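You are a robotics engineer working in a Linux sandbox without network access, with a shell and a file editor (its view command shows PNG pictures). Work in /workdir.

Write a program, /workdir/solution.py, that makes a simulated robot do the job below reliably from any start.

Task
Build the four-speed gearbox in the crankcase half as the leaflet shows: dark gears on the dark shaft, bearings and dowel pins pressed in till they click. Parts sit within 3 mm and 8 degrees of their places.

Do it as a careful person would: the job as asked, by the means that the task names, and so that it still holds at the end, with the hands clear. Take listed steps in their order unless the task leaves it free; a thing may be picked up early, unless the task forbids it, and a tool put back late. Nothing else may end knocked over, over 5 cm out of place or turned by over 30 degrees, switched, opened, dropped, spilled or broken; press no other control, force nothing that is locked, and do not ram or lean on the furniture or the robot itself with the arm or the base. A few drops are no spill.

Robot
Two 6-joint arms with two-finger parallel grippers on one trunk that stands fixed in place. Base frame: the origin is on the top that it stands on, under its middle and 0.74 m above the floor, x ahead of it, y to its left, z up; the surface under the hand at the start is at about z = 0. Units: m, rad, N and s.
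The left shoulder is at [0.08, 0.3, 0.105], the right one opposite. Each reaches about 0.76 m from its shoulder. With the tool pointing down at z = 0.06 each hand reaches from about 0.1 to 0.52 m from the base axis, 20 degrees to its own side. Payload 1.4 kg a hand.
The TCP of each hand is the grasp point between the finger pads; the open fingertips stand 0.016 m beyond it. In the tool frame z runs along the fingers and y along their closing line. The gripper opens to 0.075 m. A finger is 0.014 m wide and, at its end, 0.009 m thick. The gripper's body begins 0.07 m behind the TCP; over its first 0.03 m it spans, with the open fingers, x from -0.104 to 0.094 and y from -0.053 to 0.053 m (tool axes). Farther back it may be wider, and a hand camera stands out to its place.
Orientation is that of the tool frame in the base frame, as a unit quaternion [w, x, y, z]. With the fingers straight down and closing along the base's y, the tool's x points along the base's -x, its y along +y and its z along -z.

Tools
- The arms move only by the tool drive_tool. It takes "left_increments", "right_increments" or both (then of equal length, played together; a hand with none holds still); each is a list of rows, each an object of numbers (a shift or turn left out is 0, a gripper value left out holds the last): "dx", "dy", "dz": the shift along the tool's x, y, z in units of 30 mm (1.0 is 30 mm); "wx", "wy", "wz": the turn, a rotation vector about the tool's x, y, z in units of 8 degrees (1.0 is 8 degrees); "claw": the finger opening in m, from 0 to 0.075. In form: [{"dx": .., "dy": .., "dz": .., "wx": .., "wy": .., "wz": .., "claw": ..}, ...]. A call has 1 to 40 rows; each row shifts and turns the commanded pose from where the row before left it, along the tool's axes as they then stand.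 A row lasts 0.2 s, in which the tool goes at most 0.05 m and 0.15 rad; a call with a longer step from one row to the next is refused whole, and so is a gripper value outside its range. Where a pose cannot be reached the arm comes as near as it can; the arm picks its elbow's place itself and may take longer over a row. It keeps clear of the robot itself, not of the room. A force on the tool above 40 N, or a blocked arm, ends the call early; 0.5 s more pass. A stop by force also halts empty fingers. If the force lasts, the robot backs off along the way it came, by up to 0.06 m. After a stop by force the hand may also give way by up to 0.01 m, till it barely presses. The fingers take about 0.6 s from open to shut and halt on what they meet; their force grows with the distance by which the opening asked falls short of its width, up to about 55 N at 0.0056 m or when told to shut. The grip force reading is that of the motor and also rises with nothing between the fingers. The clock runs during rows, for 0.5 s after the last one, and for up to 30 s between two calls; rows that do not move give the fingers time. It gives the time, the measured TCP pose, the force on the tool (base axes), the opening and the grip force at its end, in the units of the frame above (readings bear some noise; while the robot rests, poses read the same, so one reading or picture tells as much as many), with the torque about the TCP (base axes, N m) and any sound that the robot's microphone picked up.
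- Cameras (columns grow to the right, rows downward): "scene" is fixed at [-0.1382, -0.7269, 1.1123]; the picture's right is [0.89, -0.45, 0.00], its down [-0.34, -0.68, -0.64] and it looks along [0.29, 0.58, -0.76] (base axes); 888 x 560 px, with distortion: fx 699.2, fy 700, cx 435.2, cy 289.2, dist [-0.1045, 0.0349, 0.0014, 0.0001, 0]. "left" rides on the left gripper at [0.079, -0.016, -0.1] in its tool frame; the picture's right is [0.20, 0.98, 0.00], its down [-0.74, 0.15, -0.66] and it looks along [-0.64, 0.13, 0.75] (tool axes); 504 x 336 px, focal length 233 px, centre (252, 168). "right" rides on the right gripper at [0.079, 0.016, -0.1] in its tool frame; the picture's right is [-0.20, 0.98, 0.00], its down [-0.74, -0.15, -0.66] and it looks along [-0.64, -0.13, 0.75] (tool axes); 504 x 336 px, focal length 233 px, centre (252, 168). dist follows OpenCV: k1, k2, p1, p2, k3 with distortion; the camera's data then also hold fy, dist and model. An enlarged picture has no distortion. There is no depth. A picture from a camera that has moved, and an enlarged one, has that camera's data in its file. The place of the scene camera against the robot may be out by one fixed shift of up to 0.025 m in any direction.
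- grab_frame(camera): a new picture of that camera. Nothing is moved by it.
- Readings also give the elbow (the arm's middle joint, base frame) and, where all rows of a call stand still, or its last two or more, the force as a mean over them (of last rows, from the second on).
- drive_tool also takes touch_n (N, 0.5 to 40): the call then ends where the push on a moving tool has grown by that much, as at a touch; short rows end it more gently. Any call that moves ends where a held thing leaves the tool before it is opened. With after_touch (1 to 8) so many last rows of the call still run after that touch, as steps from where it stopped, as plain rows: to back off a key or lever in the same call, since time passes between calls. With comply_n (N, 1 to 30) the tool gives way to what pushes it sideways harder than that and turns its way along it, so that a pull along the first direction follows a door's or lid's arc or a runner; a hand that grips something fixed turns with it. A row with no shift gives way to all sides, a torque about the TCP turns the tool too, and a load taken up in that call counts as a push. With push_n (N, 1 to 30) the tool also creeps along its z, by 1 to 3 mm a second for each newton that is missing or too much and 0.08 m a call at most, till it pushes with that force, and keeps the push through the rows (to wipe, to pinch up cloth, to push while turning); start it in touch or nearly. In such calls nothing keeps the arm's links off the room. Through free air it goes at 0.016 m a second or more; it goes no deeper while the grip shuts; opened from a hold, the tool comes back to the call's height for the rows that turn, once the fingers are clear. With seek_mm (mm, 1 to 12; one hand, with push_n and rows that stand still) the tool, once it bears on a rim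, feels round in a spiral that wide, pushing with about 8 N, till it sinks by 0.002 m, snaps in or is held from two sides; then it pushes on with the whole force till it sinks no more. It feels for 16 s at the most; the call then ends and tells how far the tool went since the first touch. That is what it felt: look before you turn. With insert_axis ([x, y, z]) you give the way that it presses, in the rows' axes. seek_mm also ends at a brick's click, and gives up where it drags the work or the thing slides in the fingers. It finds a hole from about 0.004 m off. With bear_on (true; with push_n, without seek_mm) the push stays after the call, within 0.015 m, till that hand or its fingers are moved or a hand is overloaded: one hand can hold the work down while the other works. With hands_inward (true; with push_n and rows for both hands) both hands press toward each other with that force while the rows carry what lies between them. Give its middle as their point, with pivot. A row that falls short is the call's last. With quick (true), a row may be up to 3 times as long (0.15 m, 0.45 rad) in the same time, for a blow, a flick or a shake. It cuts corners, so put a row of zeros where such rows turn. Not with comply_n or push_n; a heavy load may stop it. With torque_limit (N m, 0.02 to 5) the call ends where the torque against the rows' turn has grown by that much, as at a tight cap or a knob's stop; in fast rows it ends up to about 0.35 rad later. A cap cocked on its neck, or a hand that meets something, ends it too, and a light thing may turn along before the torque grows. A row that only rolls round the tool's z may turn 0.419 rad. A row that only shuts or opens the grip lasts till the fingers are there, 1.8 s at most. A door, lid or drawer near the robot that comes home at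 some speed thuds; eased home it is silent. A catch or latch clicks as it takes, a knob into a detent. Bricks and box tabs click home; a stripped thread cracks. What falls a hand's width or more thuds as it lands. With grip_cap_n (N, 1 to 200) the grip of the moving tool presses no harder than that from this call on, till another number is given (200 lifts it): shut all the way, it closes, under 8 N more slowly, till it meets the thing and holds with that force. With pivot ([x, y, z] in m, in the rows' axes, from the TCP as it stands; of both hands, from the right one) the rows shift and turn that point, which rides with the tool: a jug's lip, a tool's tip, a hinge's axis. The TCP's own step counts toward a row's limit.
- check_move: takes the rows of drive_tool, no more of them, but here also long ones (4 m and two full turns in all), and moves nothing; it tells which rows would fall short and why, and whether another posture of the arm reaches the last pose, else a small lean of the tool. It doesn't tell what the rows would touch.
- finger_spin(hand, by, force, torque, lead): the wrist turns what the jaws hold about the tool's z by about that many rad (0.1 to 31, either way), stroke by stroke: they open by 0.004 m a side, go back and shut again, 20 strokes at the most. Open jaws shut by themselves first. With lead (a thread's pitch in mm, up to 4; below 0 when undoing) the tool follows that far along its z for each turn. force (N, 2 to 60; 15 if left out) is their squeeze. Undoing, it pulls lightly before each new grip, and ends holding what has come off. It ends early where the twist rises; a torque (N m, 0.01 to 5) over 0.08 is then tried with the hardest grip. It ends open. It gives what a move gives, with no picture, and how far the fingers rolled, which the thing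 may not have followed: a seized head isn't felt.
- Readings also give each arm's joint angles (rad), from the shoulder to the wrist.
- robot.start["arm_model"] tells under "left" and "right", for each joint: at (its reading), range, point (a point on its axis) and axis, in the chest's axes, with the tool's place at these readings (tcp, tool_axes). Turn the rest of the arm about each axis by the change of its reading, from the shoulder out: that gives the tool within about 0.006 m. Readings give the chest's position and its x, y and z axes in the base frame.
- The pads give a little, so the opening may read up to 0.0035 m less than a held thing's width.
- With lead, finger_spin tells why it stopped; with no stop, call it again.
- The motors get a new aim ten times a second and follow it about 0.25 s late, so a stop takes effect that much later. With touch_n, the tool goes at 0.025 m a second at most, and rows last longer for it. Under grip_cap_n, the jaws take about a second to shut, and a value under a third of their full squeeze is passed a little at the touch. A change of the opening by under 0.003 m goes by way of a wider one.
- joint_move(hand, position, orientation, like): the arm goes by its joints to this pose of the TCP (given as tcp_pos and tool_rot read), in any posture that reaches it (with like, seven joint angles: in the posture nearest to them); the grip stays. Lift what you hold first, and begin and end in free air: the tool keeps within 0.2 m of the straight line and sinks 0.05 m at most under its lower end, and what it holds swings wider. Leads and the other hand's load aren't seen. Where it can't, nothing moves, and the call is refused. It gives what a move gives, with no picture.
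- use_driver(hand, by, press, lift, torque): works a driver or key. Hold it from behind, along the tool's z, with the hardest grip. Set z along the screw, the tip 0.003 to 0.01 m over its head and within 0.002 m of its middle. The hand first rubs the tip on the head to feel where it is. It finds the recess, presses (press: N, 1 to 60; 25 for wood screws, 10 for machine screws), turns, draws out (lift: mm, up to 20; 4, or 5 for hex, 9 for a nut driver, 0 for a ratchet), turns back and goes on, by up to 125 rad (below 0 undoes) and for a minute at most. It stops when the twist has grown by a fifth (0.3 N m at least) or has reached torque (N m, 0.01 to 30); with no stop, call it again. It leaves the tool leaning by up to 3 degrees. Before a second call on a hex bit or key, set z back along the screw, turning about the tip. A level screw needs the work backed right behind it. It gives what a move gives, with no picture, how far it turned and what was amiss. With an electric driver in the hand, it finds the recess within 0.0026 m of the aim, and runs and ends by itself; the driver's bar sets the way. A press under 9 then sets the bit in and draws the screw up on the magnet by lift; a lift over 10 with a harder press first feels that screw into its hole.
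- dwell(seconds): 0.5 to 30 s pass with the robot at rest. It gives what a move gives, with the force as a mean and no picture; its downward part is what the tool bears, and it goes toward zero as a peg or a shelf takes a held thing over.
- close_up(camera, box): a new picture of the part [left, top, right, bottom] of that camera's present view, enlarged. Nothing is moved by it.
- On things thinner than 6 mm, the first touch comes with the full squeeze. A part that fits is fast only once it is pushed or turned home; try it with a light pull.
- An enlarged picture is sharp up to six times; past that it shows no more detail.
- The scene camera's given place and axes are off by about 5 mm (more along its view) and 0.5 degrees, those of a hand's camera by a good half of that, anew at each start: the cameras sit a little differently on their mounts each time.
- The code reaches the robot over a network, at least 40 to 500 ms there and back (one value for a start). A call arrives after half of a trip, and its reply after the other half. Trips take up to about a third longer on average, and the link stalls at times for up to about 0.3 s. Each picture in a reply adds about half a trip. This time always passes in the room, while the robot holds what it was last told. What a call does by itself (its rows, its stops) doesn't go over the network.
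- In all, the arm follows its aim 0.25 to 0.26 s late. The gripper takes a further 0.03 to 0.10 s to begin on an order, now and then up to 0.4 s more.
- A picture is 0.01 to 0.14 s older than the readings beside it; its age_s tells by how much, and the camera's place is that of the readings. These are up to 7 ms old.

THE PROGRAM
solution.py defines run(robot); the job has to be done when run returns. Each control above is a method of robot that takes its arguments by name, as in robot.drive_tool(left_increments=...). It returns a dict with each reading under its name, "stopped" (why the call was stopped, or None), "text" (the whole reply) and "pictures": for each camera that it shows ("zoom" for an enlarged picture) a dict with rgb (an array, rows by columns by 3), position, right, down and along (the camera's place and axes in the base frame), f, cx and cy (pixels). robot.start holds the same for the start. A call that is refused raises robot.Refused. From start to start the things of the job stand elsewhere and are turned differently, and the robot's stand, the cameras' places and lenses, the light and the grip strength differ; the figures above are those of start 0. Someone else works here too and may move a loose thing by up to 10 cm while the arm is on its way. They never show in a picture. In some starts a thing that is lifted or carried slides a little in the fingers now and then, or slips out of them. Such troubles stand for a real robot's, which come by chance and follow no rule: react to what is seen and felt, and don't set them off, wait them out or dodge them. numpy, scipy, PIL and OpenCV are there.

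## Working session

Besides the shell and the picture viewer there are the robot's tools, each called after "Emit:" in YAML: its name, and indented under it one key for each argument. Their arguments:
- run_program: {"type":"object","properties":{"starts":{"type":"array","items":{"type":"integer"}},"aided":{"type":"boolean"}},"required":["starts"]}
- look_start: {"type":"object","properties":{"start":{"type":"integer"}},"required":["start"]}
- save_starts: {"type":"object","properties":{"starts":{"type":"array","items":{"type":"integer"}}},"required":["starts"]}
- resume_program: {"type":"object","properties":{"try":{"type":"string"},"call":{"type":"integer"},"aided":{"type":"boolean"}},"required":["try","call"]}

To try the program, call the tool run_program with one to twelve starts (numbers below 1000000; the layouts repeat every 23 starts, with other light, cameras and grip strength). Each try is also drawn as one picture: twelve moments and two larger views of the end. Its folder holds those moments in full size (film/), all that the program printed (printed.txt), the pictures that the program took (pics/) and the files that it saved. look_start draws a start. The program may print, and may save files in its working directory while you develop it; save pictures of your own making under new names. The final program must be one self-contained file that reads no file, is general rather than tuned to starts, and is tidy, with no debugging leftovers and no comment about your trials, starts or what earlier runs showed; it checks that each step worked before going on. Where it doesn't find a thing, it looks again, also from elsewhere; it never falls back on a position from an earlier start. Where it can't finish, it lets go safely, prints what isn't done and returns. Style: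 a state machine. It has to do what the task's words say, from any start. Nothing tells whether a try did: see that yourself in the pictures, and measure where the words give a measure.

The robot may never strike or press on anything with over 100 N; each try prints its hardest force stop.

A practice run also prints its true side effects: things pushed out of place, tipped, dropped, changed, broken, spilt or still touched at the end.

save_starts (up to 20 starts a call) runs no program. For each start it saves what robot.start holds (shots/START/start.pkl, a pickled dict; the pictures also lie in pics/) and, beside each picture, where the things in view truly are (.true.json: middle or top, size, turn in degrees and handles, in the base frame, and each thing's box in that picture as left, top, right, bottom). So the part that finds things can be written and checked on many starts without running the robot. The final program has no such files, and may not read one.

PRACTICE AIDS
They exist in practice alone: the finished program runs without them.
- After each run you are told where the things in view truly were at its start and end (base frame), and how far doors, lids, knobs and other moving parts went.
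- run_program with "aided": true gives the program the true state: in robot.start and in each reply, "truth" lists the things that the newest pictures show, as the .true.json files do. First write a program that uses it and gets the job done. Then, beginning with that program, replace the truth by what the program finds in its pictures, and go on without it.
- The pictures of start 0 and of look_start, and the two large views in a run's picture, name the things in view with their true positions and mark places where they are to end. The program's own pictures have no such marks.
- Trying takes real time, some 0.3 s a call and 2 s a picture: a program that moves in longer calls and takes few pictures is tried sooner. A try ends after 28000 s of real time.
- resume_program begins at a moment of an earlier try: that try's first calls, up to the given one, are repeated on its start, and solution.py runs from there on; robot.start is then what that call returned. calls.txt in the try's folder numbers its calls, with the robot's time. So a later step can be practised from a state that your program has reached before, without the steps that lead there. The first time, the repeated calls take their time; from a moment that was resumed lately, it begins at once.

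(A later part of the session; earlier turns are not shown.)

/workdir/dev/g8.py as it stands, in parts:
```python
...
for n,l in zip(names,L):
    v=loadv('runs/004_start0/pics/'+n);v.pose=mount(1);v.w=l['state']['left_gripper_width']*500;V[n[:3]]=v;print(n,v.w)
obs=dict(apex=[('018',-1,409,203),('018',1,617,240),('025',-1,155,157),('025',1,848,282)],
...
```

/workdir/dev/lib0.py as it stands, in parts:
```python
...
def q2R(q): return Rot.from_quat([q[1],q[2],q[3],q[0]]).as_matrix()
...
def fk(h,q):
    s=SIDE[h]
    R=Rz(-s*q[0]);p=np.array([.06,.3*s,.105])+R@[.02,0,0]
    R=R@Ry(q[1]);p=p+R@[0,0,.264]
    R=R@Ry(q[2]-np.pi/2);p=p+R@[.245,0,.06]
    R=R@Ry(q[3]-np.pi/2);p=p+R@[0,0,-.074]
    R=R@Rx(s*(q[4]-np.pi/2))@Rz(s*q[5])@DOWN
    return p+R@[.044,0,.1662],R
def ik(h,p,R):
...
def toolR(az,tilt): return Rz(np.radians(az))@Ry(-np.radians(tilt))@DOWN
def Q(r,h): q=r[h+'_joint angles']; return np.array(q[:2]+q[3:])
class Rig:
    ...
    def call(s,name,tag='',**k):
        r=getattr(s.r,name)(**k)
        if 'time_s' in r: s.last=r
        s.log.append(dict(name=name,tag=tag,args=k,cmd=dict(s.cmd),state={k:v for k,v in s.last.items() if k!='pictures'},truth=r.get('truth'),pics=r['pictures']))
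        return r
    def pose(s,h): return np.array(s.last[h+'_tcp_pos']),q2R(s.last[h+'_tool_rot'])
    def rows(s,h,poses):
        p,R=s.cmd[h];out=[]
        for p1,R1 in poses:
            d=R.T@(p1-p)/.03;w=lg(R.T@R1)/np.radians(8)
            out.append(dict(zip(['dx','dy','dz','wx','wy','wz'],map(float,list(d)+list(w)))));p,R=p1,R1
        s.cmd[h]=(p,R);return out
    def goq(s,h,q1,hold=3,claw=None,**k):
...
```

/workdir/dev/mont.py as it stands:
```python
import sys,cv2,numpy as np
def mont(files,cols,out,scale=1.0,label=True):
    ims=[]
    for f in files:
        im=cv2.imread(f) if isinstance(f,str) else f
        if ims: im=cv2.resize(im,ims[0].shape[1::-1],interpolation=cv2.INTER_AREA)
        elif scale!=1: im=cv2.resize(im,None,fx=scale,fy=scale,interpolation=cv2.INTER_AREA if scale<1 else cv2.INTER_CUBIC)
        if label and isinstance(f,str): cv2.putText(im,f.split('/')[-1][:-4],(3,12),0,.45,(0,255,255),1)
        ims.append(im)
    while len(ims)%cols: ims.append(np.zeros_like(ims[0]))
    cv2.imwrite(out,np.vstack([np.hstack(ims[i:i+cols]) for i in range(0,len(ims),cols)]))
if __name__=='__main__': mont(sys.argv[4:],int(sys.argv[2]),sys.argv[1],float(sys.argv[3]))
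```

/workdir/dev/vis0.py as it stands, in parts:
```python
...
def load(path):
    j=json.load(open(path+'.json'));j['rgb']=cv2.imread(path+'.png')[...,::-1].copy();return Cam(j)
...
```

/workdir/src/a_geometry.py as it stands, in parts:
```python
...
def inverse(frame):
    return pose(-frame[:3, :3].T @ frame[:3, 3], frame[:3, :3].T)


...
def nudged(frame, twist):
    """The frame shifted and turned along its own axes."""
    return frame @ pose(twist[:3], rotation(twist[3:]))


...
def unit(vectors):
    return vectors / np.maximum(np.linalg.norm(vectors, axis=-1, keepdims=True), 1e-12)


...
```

```bash
cd /workdir && cat > dev/k2.py <<'E'
from common import *
from lib0 import fk,ik,q2R,Q
O=pickle.load(open('dev/obs.pkl','rb'));O=[o for o in O if o['q']>.66]
def T(h,q): p,R=fk(h,q);return pose(p,R)
groups={}
for o in O: groups.setdefault((o['run'][-7:],o['hand']),[]).append(o)
allr=[]
for k,G in groups.items():
    h=k[1];A=[];b=[]
    for o in G:
        s=o['state'];Tr=pose(s[h+'_tcp_pos'],q2R(s[h+'_tool_rot']));q=Q(s,h)
        M=inverse(Tr)@o['cam'];X=inverse(o['cam'])@o['fit']
        def f(x):
            F=T(h,q+x[:6])@inverse(T(h,q))@Tr@nudged(M,x[6:12])@X
            return np.r_[F[:3,3]-o['true'][:3,3],F[:2,2]]
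        r=f(np.zeros(12));J=np.stack([(f(np.eye(12)[i]*1e-5)-r)/1e-5 for i in range(12)],1)
        ray=unit(o['fit'][:3,3]-o['cam'][:3,3]);C=np.zeros((5,5));C[:3,:3]=.0007**2*np.eye(3)+.003**2*np.outer(ray,ray);C[3:,3:]=np.eye(2)*(.4*DEG)**2
        W=np.linalg.inv(np.linalg.cholesky(C));A.append((W@J,W@r,J,r))
    P=np.diag(1/np.r_[[1.5*DEG]*6,[.0025]*3,[.3*DEG]*3])
    x=np.linalg.lstsq(np.vstack([a[0] for a in A]+[P]),-np.concatenate([a[1] for a in A]+[np.zeros(12)]),rcond=None)[0]
    print(k,len(G),'off',np.degrees(x[:6]),'mount',x[6:9]*1000,np.degrees(x[9:]))
    for a,o in zip(A,G):
        r=a[2]@x+a[3];ray=unit(o['fit'][:3,3]-o['cam'][:3,3]);d=r[:3]@ray;allr.append(np.r_[(r[:3]-d*ray)*1000,d*1000,np.degrees(r[3:])])
        if len(G)>8 and np.abs(allr[-1][:3]).max()>1.2: print('    ',o['name'][:14],Q(o['state'],h)[:2],allr[-1])
print(np.sqrt(np.mean(np.square(allr),0)))
E
python dev/k2.py
```

```text
('_start0', 'left') 13 off [ 0.6409  0.309  -0.5771 -0.7699  0.4371  0.3872] mount [-2.2937 -4.9059 -2.7101] [-0.2029 -0.0036  0.0832]
     yellow-ringed  [ 1.396 -0.108] [1.2437 1.9044 0.7944 0.3147 0.2179 0.2825]
     spacer ring [1.405 0.471] [ 0.9838  1.6057 -0.0668 -2.5055  0.1881  0.6178]
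     bronze bush [1.405 0.471] [ 1.4193 -0.3037  0.8936 -2.7871  0.2112  0.3595]
     shaft bearing [1.405 0.471] [ 0.9231  1.2681  0.5099 -1.5944  0.1607  0.5626]
     yellow-ringed  [ 0.178 -0.093] [ 0.8564 -1.3088 -0.3809  0.248   0.7139 -0.3864]
     white-ringed b [0.182 0.473] [ 0.9704 -3.0451 -0.6265  2.4495  0.2683 -0.4075]
     red-ringed dar [0.182 0.473] [ 1.1547 -2.9022 -1.4083  1.0764  0.5442 -0.224 ]
('_start0', 'right') 4 off [-0.3093  0.6985  0.1307  2.2732 -0.8938  2.4762] mount [-4.1501  3.2387  1.0071] [ 0.1181 -0.1014  0.2289]
('start10', 'left') 3 off [ 0.6016 -0.4135  0.9798 -1.9364 -1.1655 -0.2344] mount [ 0.1571 -3.3764 -0.1246] [-0.0859 -0.0544 -0.0393]
('start10', 'right') 8 off [-0.4668  0.3254 -0.6122  2.254  -0.0717 -2.6005] mount [ 6.8799  0.9725 -4.1483] [ 0.1007  0.1315 -0.3414]
('start11', 'left') 3 off [ 0.0277 -0.2602  0.6997  0.2087  0.0105 -1.9345] mount [ 1.1561 -0.7868 -0.1619] [-0.012  -0.041   0.0179]
('start11', 'right') 9 off [ 0.3539  0.3649 -0.7513  0.8322  0.0964  0.892 ] mount [-0.1213  0.2283 -1.233 ] [ 0.0148 -0.0339 -0.0024]
     red-ringed dar [ 0.176 -0.091] [-1.4754  1.5118 -0.4125  0.5508  0.054  -0.3843]
     red-ringed bri [0.175 0.471] [-0.7914  2.3716 -1.4948  1.5819 -0.0356 -0.5072]
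     yellow-ringed  [0.175 0.471] [-0.5267  1.3686  0.1638  2.1013 -0.1164 -0.3943]
     dark main shaf [-0.435  0.483] [-1.2096  1.158  -1.4228  3.9837  1.5828 -1.3373]
     shaft bearing [-1.038 -0.073] [-1.1352 -1.3012  0.3891 -2.2635  0.4866  0.4616]
     kick starter s [-1.044  0.485] [-0.2252 -1.7261  1.4893 -2.623   0.3657  0.5729]
     spacer ring [-1.044  0.485] [-2.0298 -2.0834  1.4468 -0.4458  0.4491  0.8088]
     bronze bush [-1.044  0.485] [-0.3717 -1.5247  0.4773 -0.0014  0.2073  0.8595]
('_start2', 'left') 2 off [-0.2111  0.0199 -0.3179  2.5499  2.712  -0.1447] mount [-0.0837  2.6426 -0.2634] [0.0633 0.1001 0.0945]
('_start2', 'right') 3 off [-1.4971 -0.135   2.1101 -6.45   -1.812  -2.2241] mount [-4.9081 -8.2738  0.3877] [-0.1464  0.0964  0.1859]
('_start4', 'left') 9 off [-0.2232  1.5275 -1.2384  1.1778  1.2654  1.4583] mount [-1.2734 -3.7453 -6.0787] [-0.373   0.0524  0.0533]
     shaft bearing [ 1.388 -0.12 ] [-1.7388 -4.2716 -0.3224 -5.9993  0.3409  0.4935]
     shift drum [1.389 0.473] [-3.719  -5.3363  2.7749 -0.9595  0.0715  0.9149]
     yellow-ringed  [1.389 0.473] [-1.7293 -4.3681  0.0546 -3.8973  0.4892  0.8651]
     red-ringed bri [ 0.796 -0.098] [-2.2412 -0.3939 -0.7946 -4.4005  0.1275  0.1499]
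     yellow-ringed  [ 0.185 -0.094] [-2.4236  2.1286  0.2459 -3.405   0.2742 -0.2127]
     blue-ringed da [0.182 0.468] [-4.0712  2.3621  0.073   2.2811  0.3466 -0.1666]
     red-ringed dar [-0.431 -0.098] [-1.1834  3.4993 -0.7648 -3.1563  0.6726 -0.5125]
     blue-ringed br [-0.431  0.476] [-4.9268  3.9859 -0.9761  0.9474  0.3041 -0.8365]
('_start4', 'right') 6 off [ 0.4327 -0.2788 -0.1377 -0.7151  1.167  -1.9048] mount [ 3.4872 -4.6352 -3.0322] [-0.2032  0.0576 -0.2152]
('_start9', 'left') 8 off [ 0.5659  0.2766 -0.1764 -0.9421  0.3758 -2.5546] mount [-2.9689 -4.8414 -2.71  ] [-0.1957 -0.1086  0.1728]
('_start9', 'right') 4 off [ 1.128  -2.0804  1.9807 -3.0748 -0.9274 -1.5543] mount [ 1.0958 -5.3197  0.7523] [-0.0322  0.1407 -0.053 ]
[1.7859 2.7707 1.1577 6.6553 0.7425 0.6049]
```

```bash
cd /workdir && cat > dev/k2.py <<'E'
from common import *
np.set_printoptions(precision=1,suppress=True,linewidth=190)
from lib0 import fk,ik,q2R,Q
O=pickle.load(open('dev/obs.pkl','rb'));O=[o for o in O if o['q']>.66 and 'dowel' not in o['name']]
def T(h,q): p,R=fk(h,q);return pose(p,R)
groups={}
for o in O: groups.setdefault((o['run'][-7:],o['hand']),[]).append(o)
def test(sb,sbr,sg,sh,show=False):
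  allr=[];ev=0
  for k,G in groups.items():
    h=k[1];A=[];b=[];N=30
    for o in G:
        s=o['state'];Tr=pose(s[h+'_tcp_pos'],q2R(s[h+'_tool_rot']));q=Q(s,h)
        M=inverse(Tr)@o['cam'];X=inverse(o['cam'])@o['fit'];B=pose([.06,.3*(1 if h=='left' else -1),0])
        def f(x):
            dq=x[:6]+x[18:24]*np.sin(q-[0,.4,1.3,1.4,1.57,0])+x[24:30]*(np.cos(q-[0,.4,1.3,1.4,1.57,0])-1)
            F=nudged(B,x[12:18])@inverse(B)@T(h,q+dq)@inverse(T(h,q))@Tr@nudged(M,x[6:12])@X
            return np.r_[F[:3,3]-o['true'][:3,3],F[:2,2]]
        r=f(np.zeros(N));J=np.stack([(f(np.eye(N)[i]*1e-5)-r)/1e-5 for i in range(N)],1)
        ray=unit(o['fit'][:3,3]-o['cam'][:3,3]);C=np.zeros((5,5));C[:3,:3]=.0006**2*np.eye(3)+.002**2*np.outer(ray,ray);C[3:,3:]=np.eye(2)*((.6 if 'shaft' in o['name'] and 'bearing' not in o['name'] else .25)*DEG)**2
        W=np.linalg.inv(np.linalg.cholesky(C));A.append((W@J,W@r,J,r))
    S=np.r_[[.7*DEG]*3,[1.7*DEG]*3,[.0025]*3,[.3*DEG]*3,[sb]*3,[sbr*DEG]*3,[sg*DEG]*6,[sh*DEG]*6]+1e-9;P=np.diag(1/S)
    AA=np.vstack([a[0] for a in A]);bb=np.concatenate([a[1] for a in A])
    K=AA@np.diag(S**2)@AA.T+np.eye(len(bb));ev+=-.5*bb@np.linalg.solve(K,bb)-.5*np.linalg.slogdet(K)[1]
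    x=-np.diag(S**2)@AA.T@np.linalg.solve(K,bb)
    if show: print(k,len(G),'off',np.degrees(x[:6]),'mount',x[6:9]*1000,'base',x[12:15]*1000,np.degrees(x[15:18]),'g',np.degrees(x[18:21]),np.degrees(x[24:27]))
    for a,o in zip(A,G):
        r=a[2]@x+a[3];ray=unit(o['fit'][:3,3]-o['cam'][:3,3]);d=r[:3]@ray;allr.append(np.r_[(r[:3]-d*ray)*1000,d*1000,np.degrees(r[3:])*10])
  print((sb,sbr,sg,sh),round(ev),np.sqrt(np.mean(np.square(allr),0)))
for a in [(0,0,0,0),(.003,0,0,0),(0,.5,0,0),(.003,.5,0,0),(0,0,.5,0),(0,0,.5,.5),(.003,.5,.5,0),(.003,.5,.5,.5)]: test(*a)
test(.003,.5,.5,.5,True)
E
python dev/k2.py
```

```text
(0, 0, 0, 0) -2027 [1.8528 2.8549 1.1989 5.5011 7.4017 6.112 ]
(0.003, 0, 0, 0) -670 [0.5129 0.6023 0.4429 2.2879 7.1372 6.4359]
(0, 0.5, 0, 0) -1762 [1.7576 2.4983 0.8456 5.6262 8.0279 5.867 ]
(0.003, 0.5, 0, 0) -547 [0.4415 0.4308 0.2847 1.659  6.3369 5.3384]
(0, 0, 0.5, 0) -860 [0.824  1.2512 0.793  2.2855 6.8138 6.0782]
(0, 0, 0.5, 0.5) -838 [0.8512 1.151  0.8022 2.1861 6.8102 6.0761]
(0.003, 0.5, 0.5, 0) -483 [0.2645 0.3502 0.2171 1.3049 6.0474 4.8885]
(0.003, 0.5, 0.5, 0.5) -482 [0.2676 0.3089 0.2209 1.2697 6.0401 4.8971]
('_start0', 'left') 13 off [ 0.1689  0.2261 -0.0076 -1.0193 -0.0173  0.2414] mount [ 0.4824 -1.2611 -0.1978] base [-2.6114 -0.6396 -0.9472] [ 0.152  -0.82   -0.0862] g [ 0.1921  0.2582 -0.2048] [0.0192 0.0482 0.0477]
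('_start0', 'right') 3 off [-0.5438  0.5058  0.4149  2.3712 -1.4818  1.9611] mount [-1.5741  1.7     1.3059] base [ 5.6471 -0.8854 -0.6176] [-0.0924 -0.0784 -0.2774] g [-0.5148 -0.3596 -0.1505] [ 0.2464 -0.0827  0.0132]
('start10', 'left') 3 off [-0.0427 -0.1379  0.0565 -1.2837 -1.3622 -0.689 ] mount [ 0.5801 -1.5184 -0.1109] base [-3.1166  2.9334 -1.5187] [-0.1106 -0.2121  0.0218] g [ 0.2199 -0.0136 -0.007 ] [-0.4475  0.0009 -0.0008]
('start10', 'right') 8 off [-0.204   0.0082  0.3384  2.2244  0.0436 -1.0007] mount [ 0.1212 -0.9654 -1.1437] base [10.7007  2.7779 -2.0222] [-0.1957 -0.2892 -0.1041] g [-0.8491 -0.4404 -0.5669] [ 0.2854 -0.0903  0.0858]
('start11', 'left') 3 off [ 0.0577  0.1247  0.2574  0.3747 -0.4564 -2.6671] mount [ 0.9432 -0.9516  0.0283] base [ 1.8847  1.1397 -1.1109] [ 0.0189 -0.4757 -0.0295] g [-0.1142 -0.0004 -0.0251] [ 0.2519  0.0002 -0.0024]
('start11', 'right') 9 off [0.2401 0.5632 0.0055 0.8209 0.2975 0.9382] mount [1.1688 0.9554 0.1459] base [ 3.6001 -1.2595  0.3984] [-0.0513 -1.015   0.1225] g [ 0.1225 -0.0175 -0.3197] [0.0212 0.0021 0.0868]
('_start2', 'left') 2 off [0.0785 0.3316 0.2252 2.0845 2.2492 0.2401] mount [-0.3643  0.7545  0.1001] base [ 3.9409 -2.6707  0.7485] [ 0.3049 -0.7321 -0.0401] g [-0.2578  0.0159 -0.0246] [ 0.5339 -0.0007 -0.0026]
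('_start2', 'right') 3 off [-0.0282 -0.3878 -0.3016 -4.4776  0.0024  2.4556] mount [ 0.6424 -2.5155 -0.1439] base [-12.9143  -1.1514  -2.6095] [ 0.5351 -0.5737 -0.0144] g [ 2.2802  0.543  -0.7232] [-0.347   0.1166  0.1252]
('_start4', 'left') 9 off [0.2442 0.328  0.3396 1.14   0.9242 1.5177] mount [ 0.3129 -1.9134 -0.5891] base [ 6.5346  0.2987 -1.9189] [ 0.0844 -0.9707 -0.1246] g [ 0.0299 -0.0675 -0.3387] [ 0.408  -0.0292  0.0383]
('_start4', 'right') 6 off [ 0.2243 -0.2712  0.2409 -0.6505  0.9807 -1.9476] mount [ 0.8123 -2.2199 -0.4586] base [-1.779   1.9162 -1.7987] [ 0.0555 -0.773   0.1144] g [ 0.191   0.2925 -0.2447] [0.2892 0.0674 0.0427]
('_start9', 'left') 8 off [ 0.1839 -0.1534  0.1865 -0.411   0.1065 -2.3335] mount [-1.9039 -0.7415  0.3888] base [-0.443  -1.2717 -2.2451] [ 0.085  -0.7327 -0.0938] g [ 0.3987 -0.0872 -0.5429] [-0.0236 -0.04    0.0502]
('_start9', 'right') 4 off [-0.2026 -0.5147 -0.0948 -2.3575 -1.3143 -2.6276] mount [ 0.6367 -2.365  -0.7302] base [-10.0336   3.3349  -1.8787] [-0.0425 -0.1261 -0.1034] g [ 0.4426  0.068  -0.1111] [-0.4705  0.0195  0.0239]
(0.003, 0.5, 0.5, 0.5) -482 [0.2676 0.3089 0.2209 1.2697 6.0401 4.8971]
```

```bash
cd /workdir && cat > dev/e4.py <<'E'
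def run(robot):
    g=Rig(robot);h='right';L=[]
    def rec(tag):
        p,R=g.pose(h);L.append((tag,g.last['time_s'],ik(h,*g.cmd[h]),ik(h,p,R),Q(g.last,h),g.last[h+'_wrist_force']))
    def setq(*qs):
        g.call('drive_tool',**{h+'_increments':g.rows(h,[fk(h,q) for q in qs])})
    try:
        q0=ik(h,np.array([.38,-.3,.16]),toolR(0,15))
        g.goq(h,q0-.08,hold=0);rec('pre');g.goq(h,q0,hold=0);rec('A')
        for t in (.5,1,2,4,8): g.call('dwell',seconds=t);rec('A')
        for i in range(1,22): setq(q0-.003*i);rec('B')
        for i in range(1,22): setq(q0-.063+.003*i);rec('B2')
        d=np.array([.006,.02,.02,.013,.011,.011])
        for amp in (.5,.8,1.,1.1,1.2,1.4,1.7):
            for n in (1,3):
                for s in (-1,1):
                    q=ik(h,*g.pose(h));setq(q);rec('c0');setq(*[q+s*amp*d]*n,q);rec(f'C {amp*s} {n}')
        for k in range(4):
            q=q0+(-1)**k*.004*k
            setq(*[q+(-1)**(i//2)*d*a for i,a in enumerate(np.repeat(np.r_[np.linspace(1.8,.8,11),0],2))]);rec('D')
    finally: pickle.dump(L,open('L.pkl','wb'))
E
cat dev/lib0.py dev/e4.py > solution.py
```

```text
(no output)
```

Emit:
run_program:
  starts: [0,4]
  aided: true

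```text
start 0: the program crashed; ended at 132 s after 106 calls; force stops 0; side effects: none; picture: runs/006_start0/film.png
truly, at the start (base frame, m): dark main shaft middle [0.454, -0.117, 0.054], turned -103.0 degrees; bright counter shaft middle [0.442, -0.17, 0.054], turned -103.0 degrees; shift drum middle [0.491, 0.189, 0.041], turned 25.0 degrees; kick starter shaft middle [0.128, -0.043, 0.055], turned -97.0 degrees; white-ringed bright gear middle [0.428, 0.307, 0.008], turned 132.0 degrees; red-ringed bright gear middle [0.2, 0.047, 0.008], turned -175.0 degrees; red-ringed dark gear middle [0.488, 0.405, 0.008], turned -76.0 degrees; yellow-ringed bright gear middle [0.221, 0.172, 0.008], turned -97.0 degrees; yellow-ringed dark gear middle [0.314, 0.418, 0.008], turned 12.0 degrees; blue-ringed bright gear middle [0.218, 0.43, 0.008], turned -145.0 degrees; blue-ringed dark gear middle [0.232, 0.308, 0.008], turned -35.0 degrees; spacer ring middle [0.245, -0.255, 0.005], turned 31.0 degrees; bronze bush middle [0.127, -0.142, 0.007], turned 177.0 degrees; spacer ring middle [0.175, -0.056, 0.005], turned 90.0 degrees; bronze bush middle [0.198, -0.154, 0.007], turned -169.0 degrees; shaft bearing middle [0.252, -0.108, 0.005], turned -18.0 degrees
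truly, at the end (base frame, m): dark main shaft middle [0.454, -0.117, 0.054], turned -103.0 degrees; bright counter shaft middle [0.442, -0.17, 0.054], turned -103.0 degrees; shift drum middle [0.491, 0.189, 0.041], turned 25.0 degrees; kick starter shaft middle [0.128, -0.043, 0.055], turned -97.0 degrees; white-ringed bright gear middle [0.428, 0.307, 0.008], turned 132.0 degrees; red-ringed bright gear middle [0.2, 0.047, 0.008], turned -175.0 degrees; red-ringed dark gear middle [0.488, 0.405, 0.008], turned -76.0 degrees; yellow-ringed bright gear middle [0.221, 0.172, 0.008], turned -97.0 degrees; yellow-ringed dark gear middle [0.314, 0.418, 0.008], turned 12.0 degrees; blue-ringed bright gear middle [0.218, 0.43, 0.008], turned -145.0 degrees; blue-ringed dark gear middle [0.232, 0.308, 0.008], turned -35.0 degrees; spacer ring middle [0.245, -0.255, 0.005], turned 31.0 degrees; bronze bush middle [0.127, -0.142, 0.007], turned 177.0 degrees; spacer ring middle [0.175, -0.056, 0.005], turned 90.0 degrees; dowel pin middle [0.504, 0.027, 0.011], turned 135.0 degrees; dowel pin middle [0.567, -0.254, 0.011], turned 79.0 degrees
Traceback (most recent call last):
  File "solution.py", line 104, in run
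    setq(*[q+(-1)**(i//2)*d*a for i,a in enumerate(np.repeat(np.r_[np.linspace(1.8,.8,11),0],2))]);rec('D')
    ~~~~^^^^^^^^^^^^^^^^^^^^^^^^^^^^^^^^^^^^^^^^^^^^^^^^^^^^^^^^^^^^^^^^^^^^^^^^^^^^^^^^^^^^^^^^^^
  File "solution.py", line 90, in setq
    g.call('drive_tool',**{h+'_increments':g.rows(h,[fk(h,q) for q in qs])})
    ~~~~~~^^^^^^^^^^^^^^^^^^^^^^^^^^^^^^^^^^^^^^^^^^^^^^^^^^^^^^^^^^^^^^^^^^
  File "solution.py", line 44, in call
    r=getattr(s.r,name)(**k)
Refused: row 3 steps farther than a row can; nothing moved

start 4: the program crashed; ended at 154 s after 106 calls; force stops 0; side effects: none; picture: runs/006_start4/film.png
truly, at the start (base frame, m): dark main shaft middle [0.476, -0.053, 0.054], turned -89.0 degrees; bright counter shaft middle [0.477, -0.108, 0.054], turned -89.0 degrees; shift drum middle [0.119, -0.101, 0.041], turned -146.0 degrees; kick starter shaft middle [0.581, -0.193, 0.055], turned -110.0 degrees; white-ringed bright gear middle [0.409, 0.305, 0.008], turned -2.0 degrees; red-ringed bright gear middle [0.217, 0.245, 0.008], turned -157.0 degrees; red-ringed dark gear middle [0.329, 0.335, 0.008], turned 62.0 degrees; yellow-ringed bright gear middle [0.236, 0.368, 0.008], turned 105.0 degrees; yellow-ringed dark gear middle [0.292, -0.043, 0.008], turned 16.0 degrees; blue-ringed bright gear middle [0.411, 0.454, 0.008], turned -55.0 degrees; blue-ringed dark gear middle [0.409, 0.382, 0.008], turned 68.0 degrees; spacer ring middle [0.203, 0.022, 0.005], turned -148.0 degrees; bronze bush middle [0.376, -0.137, 0.007], turned 28.0 degrees; spacer ring middle [0.21, -0.195, 0.005], turned 159.0 degrees; bronze bush middle [0.663, -0.238, 0.007], turned -107.0 degrees; shaft bearing middle [0.224, 0.153, 0.005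], turned 92.0 degrees
truly, at the end (base frame, m): dark main shaft middle [0.476, -0.053, 0.054], turned -89.0 degrees; bright counter shaft middle [0.477, -0.108, 0.054], turned -89.0 degrees; shift drum middle [0.119, -0.101, 0.041], turned -146.0 degrees; kick starter shaft middle [0.581, -0.193, 0.055], turned -110.0 degrees; white-ringed bright gear middle [0.409, 0.305, 0.008], turned -2.0 degrees; red-ringed bright gear middle [0.217, 0.245, 0.008], turned -157.0 degrees; red-ringed dark gear middle [0.329, 0.335, 0.008], turned 62.0 degrees; yellow-ringed bright gear middle [0.236, 0.368, 0.008], turned 105.0 degrees; yellow-ringed dark gear middle [0.292, -0.043, 0.008], turned 16.0 degrees; blue-ringed bright gear middle [0.411, 0.454, 0.008], turned -55.0 degrees; blue-ringed dark gear middle [0.409, 0.382, 0.008], turned 68.0 degrees; spacer ring middle [0.203, 0.022, 0.005], turned -148.0 degrees; bronze bush middle [0.376, -0.137, 0.007], turned 28.0 degrees; spacer ring middle [0.21, -0.195, 0.005], turned 159.0 degrees; bronze bush middle [0.663, -0.238, 0.007], turned -107.0 degrees; shaft bearing middle [0.224, 0.153, 0.005], turned 92.0 degrees
Traceback (most recent call last):
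  File "solution.py", line 104, in run
    setq(*[q+(-1)**(i//2)*d*a for i,a in enumerate(np.repeat(np.r_[np.linspace(1.8,.8,11),0],2))]);rec('D')
    ~~~~^^^^^^^^^^^^^^^^^^^^^^^^^^^^^^^^^^^^^^^^^^^^^^^^^^^^^^^^^^^^^^^^^^^^^^^^^^^^^^^^^^^^^^^^^^
  File "solution.py", line 90, in setq
    g.call('drive_tool',**{h+'_increments':g.rows(h,[fk(h,q) for q in qs])})
    ~~~~~~^^^^^^^^^^^^^^^^^^^^^^^^^^^^^^^^^^^^^^^^^^^^^^^^^^^^^^^^^^^^^^^^^^
  File "solution.py", line 44, in call
    r=getattr(s.r,name)(**k)
Refused: row 3 steps farther than a row can; nothing moved
```

```bash
cd /workdir && cat > dev/p1.py <<'E'
import pickle,numpy as np
np.set_printoptions(precision=1,suppress=True,linewidth=170,floatmode='fixed')
for s in (0,4):
    L=pickle.load(open(f'runs/006_start{s}/L.pkl','rb'));print(s)
    for i,(tag,t,c,q,qr,F) in enumerate(L):
        if tag=='A': print(tag,t,(c-q)*1000,(qr-q)*1000,F)
        if tag=='B' and s==0: print(tag,t,(c-q)*1000,(q-L[i-1][3])*1000,F)
        if tag=='B2' and s==0 and i>42: print(tag,t,(c-q)*1000,(q-L[i-1][3])*1000,F)
        if tag[0]=='C' and (s==0 or tag[-1]=='1'): print(tag,(q-L[i-1][3])*1000,F)
E
python dev/p1.py
```

```text
0
A 2.9 [ 2.6 18.9 -6.5 22.7 19.0 16.0] [-0.4  0.4 -1.9  1.8  0.2 -0.0] [-0.2, 0.3, 0.5]
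A 4.2 [ 1.2 18.8 -7.5 15.7 11.1  5.7] [-0.8  1.3 -0.9  1.8 -0.7 -1.3] [-0.5, -0.5, -0.2]
A 6.0 [ 1.2 18.9 -7.9 16.1 11.1  5.7] [-0.8  1.3 -1.3  2.3 -0.7 -1.3] [-0.3, 0.2, 0.4]
A 8.8 [ 1.2 17.5 -6.5 14.1 11.1  5.7] [-0.8 -0.1  0.1  0.3 -0.7 -1.3] [-1.1, -0.4, -0.2]
A 13.6 [ 0.9 18.0 -8.4 15.4 11.0  5.4] [-1.1  0.5 -1.8  1.6 -0.8 -1.6] [-0.4, -0.1, -0.5]
A 22.4 [ 1.2 17.2 -9.3 15.1 11.1  5.7] [-0.8  1.7 -2.7  1.3 -0.7 -1.3] [-0.7, 0.1, 0.6]
B 23.4 [ 1.5 12.5 -9.0  8.6  8.7  3.9] [-3.3  1.7 -3.3  3.6 -0.6 -1.2] [-0.6, -1.3, -0.4]
B 24.4 [ -1.8   9.5 -11.5   5.1   5.6   0.6] [ 0.3  0.1 -0.5  0.4  0.1  0.3] [-0.3, 0.3, -1.2]
B 25.4 [ -2.6   7.6 -15.9   4.4   3.3  -0.3] [-2.2 -1.1  1.4 -2.3 -0.6 -2.1] [0.0, -0.1, -0.4]
B 26.4 [ -5.5   3.5 -13.5  -0.9   0.0  -5.2] [-0.1  1.1 -5.4  2.3  0.2  1.9] [0.3, 0.2, -1.0]
B 27.4 [ -6.6   0.0 -13.8  -4.2  -2.4  -6.4] [-1.9  0.4 -2.7  0.3 -0.6 -1.8] [-1.1, 0.2, -1.2]
B 28.5 [ -8.6  -1.8 -11.4  -5.6  -5.1  -8.5] [-1.0 -1.2 -5.4 -1.6 -0.4 -0.9] [-0.9, 0.4, -1.6]
B 29.5 [ -4.7  -3.0 -15.0  -3.9  -5.9  -4.9] [-7.0 -1.7  0.6 -4.7 -2.1 -6.6] [0.0, -0.1, -0.6]
B 30.4 [ -7.1  -7.4 -15.7  -7.6  -8.7  -7.4] [-0.6  1.4 -2.3  0.6 -0.2 -0.6] [-0.1, 0.5, -0.7]
B 31.4 [ -5.8 -10.4 -17.9  -7.4 -12.4  -6.0] [-4.3 -0.0 -0.7 -3.2  0.6 -4.3] [-0.2, -0.3, -1.2]
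B 32.4 [ -7.6 -15.2 -12.5 -11.1 -14.9  -7.9] [-1.2  1.8 -8.5  0.8 -0.5 -1.1] [-0.3, 0.1, -1.4]
B 33.4 [ -5.8 -17.8 -15.4 -12.8 -16.4  -6.5] [-4.7 -0.4 -0.1 -1.4 -1.5 -4.5] [0.0, -0.2, -0.7]
B 34.4 [ -4.8 -17.9 -18.5  -6.6 -13.8  -6.4] [-4.1 -2.9  0.0 -9.1 -5.6 -3.0] [1.0, -0.1, -1.5]
B 35.5 [ -3.7 -17.3 -19.3  -5.4 -11.2  -6.4] [-4.1 -3.6 -2.2 -4.2 -5.6 -3.0] [1.6, 0.2, 0.4]
B 36.5 [ -5.7 -19.4 -21.5  -5.9 -11.4  -6.9] [-1.0 -0.9 -0.8 -2.5 -2.8 -2.5] [0.8, -0.1, -0.9]
B 37.5 [ -4.0 -19.9 -16.9  -9.2  -8.2  -4.4] [-4.7 -2.6 -7.6  0.3 -6.2 -5.4] [1.1, 0.2, -1.0]
B 38.5 [ -7.8 -21.7 -14.7 -10.5 -12.8  -6.1] [ 0.8 -1.1 -5.1 -1.7  1.6 -1.3] [-1.2, 0.6, -0.6]
B 39.5 [ -2.4 -23.4 -15.1 -11.6  -9.7  -8.0] [-8.5 -1.4 -2.6 -1.9 -6.1 -1.1] [0.0, 0.4, -0.6]
B 40.5 [ -5.4 -27.2  -3.6 -16.1 -13.3  -7.0] [  0.0   0.8 -14.5   1.5   0.7  -3.9] [-0.6, 0.4, -0.3]
B 41.5 [ -3.0 -19.6  -8.8 -13.8  -9.7  -6.2] [ -5.4 -10.6   2.2  -5.3  -6.6  -3.8] [1.2, 0.4, -1.0]
B 42.5 [ -3.6 -19.0  -9.4 -14.8 -11.4  -7.3] [-2.4 -3.7 -2.5 -2.0 -1.3 -1.9] [1.1, 0.6, 0.3]
B 43.5 [ -5.3 -15.7 -14.8  -9.4 -14.8  -7.2] [-1.3 -6.2  2.5 -8.4  0.4 -3.1] [-0.1, 0.3, -0.4]
B2 59.5 [ 3.7 14.2  3.3 12.8  9.9  5.5] [ 5.4  9.2 -2.1  6.9  4.1  4.5] [-0.6, -0.5, -0.2]
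B2 60.5 [ 4.9 18.6  4.0 16.8  8.1  5.6] [ 1.7 -1.4  2.3 -1.0  4.9  2.9] [-0.2, -1.1, 1.7]
B2 61.5 [ 4.2 17.4  5.1 18.1 10.4  9.1] [ 3.7  4.2  1.9  1.8  0.7 -0.5] [0.4, -0.8, 1.5]
B2 62.5 [ 5.7 19.5  3.6 20.4 10.2  7.1] [1.5 0.9 4.5 0.7 3.2 5.0] [-0.4, -0.7, 0.2]
B2 63.5 [ 6.7 16.4  7.9 14.0 12.4  8.4] [ 1.9  6.1 -1.3  9.3  0.8  1.7] [-0.9, -1.5, 0.6]
B2 64.5 [ 5.2 15.3  8.8 11.1 12.0  7.4] [4.6 4.1 2.1 5.9 3.4 4.0] [-0.1, -1.5, 0.8]
C -0.5 1 [-1.3  0.1 -0.3 -1.8 -0.4 -1.2] [0.5, -0.6, -0.6]
C 0.5 1 [-0.3  0.0 -0.0  0.0 -0.1 -0.3] [-0.5, 0.3, -0.2]
C -0.5 3 [-0.8  0.1 -0.3 -1.8 -0.6 -2.8] [0.5, -0.1, -0.3]
C 0.5 3 [ 0.6 -0.2  5.4 -1.3  2.5  2.3] [-1.5, -0.1, -0.6]
C -0.8 1 [-0.4 -1.1  1.0 -1.9  0.2  1.6] [1.6, -0.3, 0.8]
C 0.8 1 [ 2.2 -1.1  2.8 -1.7  0.6  2.1] [0.7, 0.1, 0.8]
C -0.8 3 [-2.6  0.1 -0.3 -1.8 -0.5 -0.5] [-0.3, -0.5, -0.1]
C 0.8 3 [-0.3  1.6  1.0  5.3 -0.0 -0.3] [-0.7, 0.3, 0.0]
C -1.0 1 [ 0.0  0.5 -0.9  0.5  0.0  0.0] [0.4, 0.1, -0.7]
C 1.0 1 [1.3 0.4 5.0 0.9 0.4 1.2] [-0.4, 0.3, -0.4]
C -1.0 3 [-0.9 -0.6  0.1 -1.4 -0.3 -0.9] [0.5, 0.2, 1.1]
C 1.0 3 [-1.7  1.7  5.6  6.8 -0.1  0.3] [-0.9, 0.7, -0.4]
C -1.1 1 [ 0.9 -0.4  0.6 -2.2  0.2  0.9] [0.1, 0.8, -1.1]
C 1.1 1 [-2.7  0.4  3.4  2.1 -0.4 -0.6] [0.1, 0.1, 0.1]
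C -1.1 3 [ 1.7 -2.4 -6.3 -3.5 -2.2 -2.0] [1.0, -0.3, 0.6]
C 1.1 3 [ 1.6  1.4 17.6  1.3  2.8  3.1] [-1.5, 0.0, -1.1]
C -1.2 1 [-0.5  0.5 -0.7 -3.8 -0.4 -2.4] [0.4, -0.7, 0.4]
C 1.2 1 [0.9 0.3 2.1 3.6 0.3 0.9] [-0.1, 0.8, 0.8]
C -1.2 3 [ 0.1 -8.3 -0.9 -8.8 -2.6 -3.5] [0.6, 0.2, 0.6]
C 1.2 3 [-1.3  7.4 17.8  0.8  0.1  0.5] [-1.5, -0.5, -1.4]
C -1.4 1 [-0.8 -0.6 -0.4 -1.0 -0.5 -2.8] [0.4, -0.7, 0.1]
C 1.4 1 [-0.4  1.8  8.9  1.5  0.3  1.5] [0.5, 0.4, 0.2]
C -1.4 3 [  1.8 -12.0  -4.7  -7.6  -2.0   0.2] [-0.6, 0.7, -0.4]
C 1.4 3 [ 0.9 10.6 22.3  5.5  3.0  4.3] [0.8, -0.4, -0.6]
C -1.7 1 [-1.0 -8.7  1.0 -4.4 -2.5 -2.6] [-0.1, -0.5, 0.0]
C 1.7 1 [2.3 4.0 7.5 8.6 0.7 2.1] [-0.6, 0.3, -1.2]
C -1.7 3 [ -0.3 -15.8  -8.6  -9.8  -3.3  -7.8] [-0.3, -0.5, 0.4]
C 1.7 3 [ 1.5 21.8 10.2 10.1  3.0  2.9] [0.7, -0.4, -0.8]
4
A 3.2 [ 5.4 12.6  1.8 20.7 16.1 21.2] [ 0.4  1.0  1.4 -0.1 -1.7  0.2] [-0.5, -0.6, -0.4]
A 4.8 [ 4.0 10.9  3.2 11.0  4.3 11.5] [-1.0 -0.6  2.7 -0.8 -0.5 -0.5] [-1.7, 0.0, 0.1]
A 6.8 [ 4.0 11.0  2.7 11.4  4.3 11.5] [-1.0 -0.6  2.3 -0.4 -0.5 -0.5] [-1.5, -0.7, 0.2]
A 9.7 [ 3.6 11.4  1.8 11.9  4.4 13.1] [ 0.6 -0.1  1.4  0.0 -0.4  1.1] [0.5, -0.2, -0.8]
A 14.8 [ 3.3 11.9  0.4 12.7  4.3 12.8] [ 0.3  0.4  0.0  0.9 -0.5  0.8] [-1.6, -0.2, -0.5]
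A 23.9 [ 3.3 10.4 -0.1 12.8  4.3 12.8] [ 0.3 -0.2 -0.5  1.0 -0.5  0.8] [-0.7, 0.0, 0.9]
C -0.5 1 [ 1.3 -0.0  0.0 -0.0  0.4  1.2] [-1.0, -0.4, 0.5]
C 0.5 1 [ 0.3 -0.5  1.4 -0.9  0.1  0.3] [0.4, -0.1, 0.1]
C -0.8 1 [-0.3  0.0 -0.0  0.0 -0.1 -0.3] [-0.2, -0.4, 0.6]
C 0.8 1 [-1.7  1.8  0.8  1.4 -0.1  0.3] [-0.6, 0.0, -0.9]
C -1.0 1 [-1.9 -1.8  1.8 -2.0 -0.6 -1.8] [-0.4, 0.2, -1.0]
C 1.0 1 [ 0.6  1.6 -0.4  0.7  0.2  0.6] [1.2, -0.4, -0.1]
C -1.1 1 [-0.9 -1.5 -0.3 -2.1  0.3  3.1] [0.2, 0.3, -0.8]
C 1.1 1 [ 0.3  1.3 -0.5  1.1  0.1  0.3] [-0.2, 0.1, 0.4]
C -1.2 1 [-2.3 -0.3 -0.1  0.4 -2.6 -2.0] [-0.1, 0.8, -0.1]
C 1.2 1 [ 0.5  3.5 -2.3  2.7  2.2  0.2] [1.0, 0.6, 0.4]
C -1.4 1 [-2.2  0.2 -1.0  0.8 -0.6 -2.1] [0.4, -0.3, 0.0]
C 1.4 1 [0.7 3.5 2.6 3.9 0.4 0.6] [0.5, -0.2, -0.6]
C -1.7 1 [-0.8 -1.9 -4.6 -1.7 -0.7 -2.7] [-0.5, 0.1, 0.3]
C 1.7 1 [0.5 6.2 8.2 7.9 2.7 0.1] [0.2, 0.1, 0.2]
```

```bash
cd /workdir && ls runs/004_start0/pics/*.png runs/002_start0/pics/*.png | tr '\n' ' ' | sed 's#runs/##g; s#_start0/pics##g'; python - <<'E'
import pickle
log=pickle.load(open('runs/004_start0/log.pkl','rb'))
print([(l['tag'],l['args'].get('camera')) for l in log if l['pics']])
E
```

```text
002/000_left.png 002/000_right.png 002/000_scene.png 002/001_zoom.png 002/002_zoom.png 002/003_zoom.png 002/004_zoom.png 002/005_zoom.png 002/006_zoom.png 002/007_zoom.png 004/000_left.png 004/000_right.png 004/000_scene.png 004/004_zoom.png 004/006_zoom.png 004/009_zoom.png 004/011_zoom.png 004/014_left.png 004/015_zoom.png 004/017_left.png 004/018_zoom.png 004/021_left.png 004/022_zoom.png 004/024_left.png 004/025_zoom.png 004/028_zoom.png 004/030_zoom.png 004/033_zoom.png 004/035_zoom.png 004/038_zoom.png 004/041_zoom.png 004/043_zoom.png 004/046_zoom.png 004/048_zoom.png 004/051_zoom.png 004/053_zoom.png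 004/056_zoom.png [('side', 'scene'), ('side', 'scene'), ('front', 'scene'), ('front', 'scene'), ('fingers', 'left'), ('fingers', 'left'), ('fingers', 'left'), ('fingers', 'left'), ('fingers', 'left'), ('fingers', 'left'), ('fingers', 'left'), ('fingers', 'left'), ('case', 'left'), ('case', 'left'), ('case', 'left'), ('case', 'left'), ('case', 'left'), ('case', 'left'), ('case', 'left'), ('case', 'left'), ('case', 'left'), ('case', 'left'), ('case', 'left'), ('case', 'left')]
```

```bash
cd /workdir && python dev/mont.py dev/a.png 2 0.9 runs/004_start0/pics/{004,006,009,011}_zoom.png
```

```text
(no output)
```

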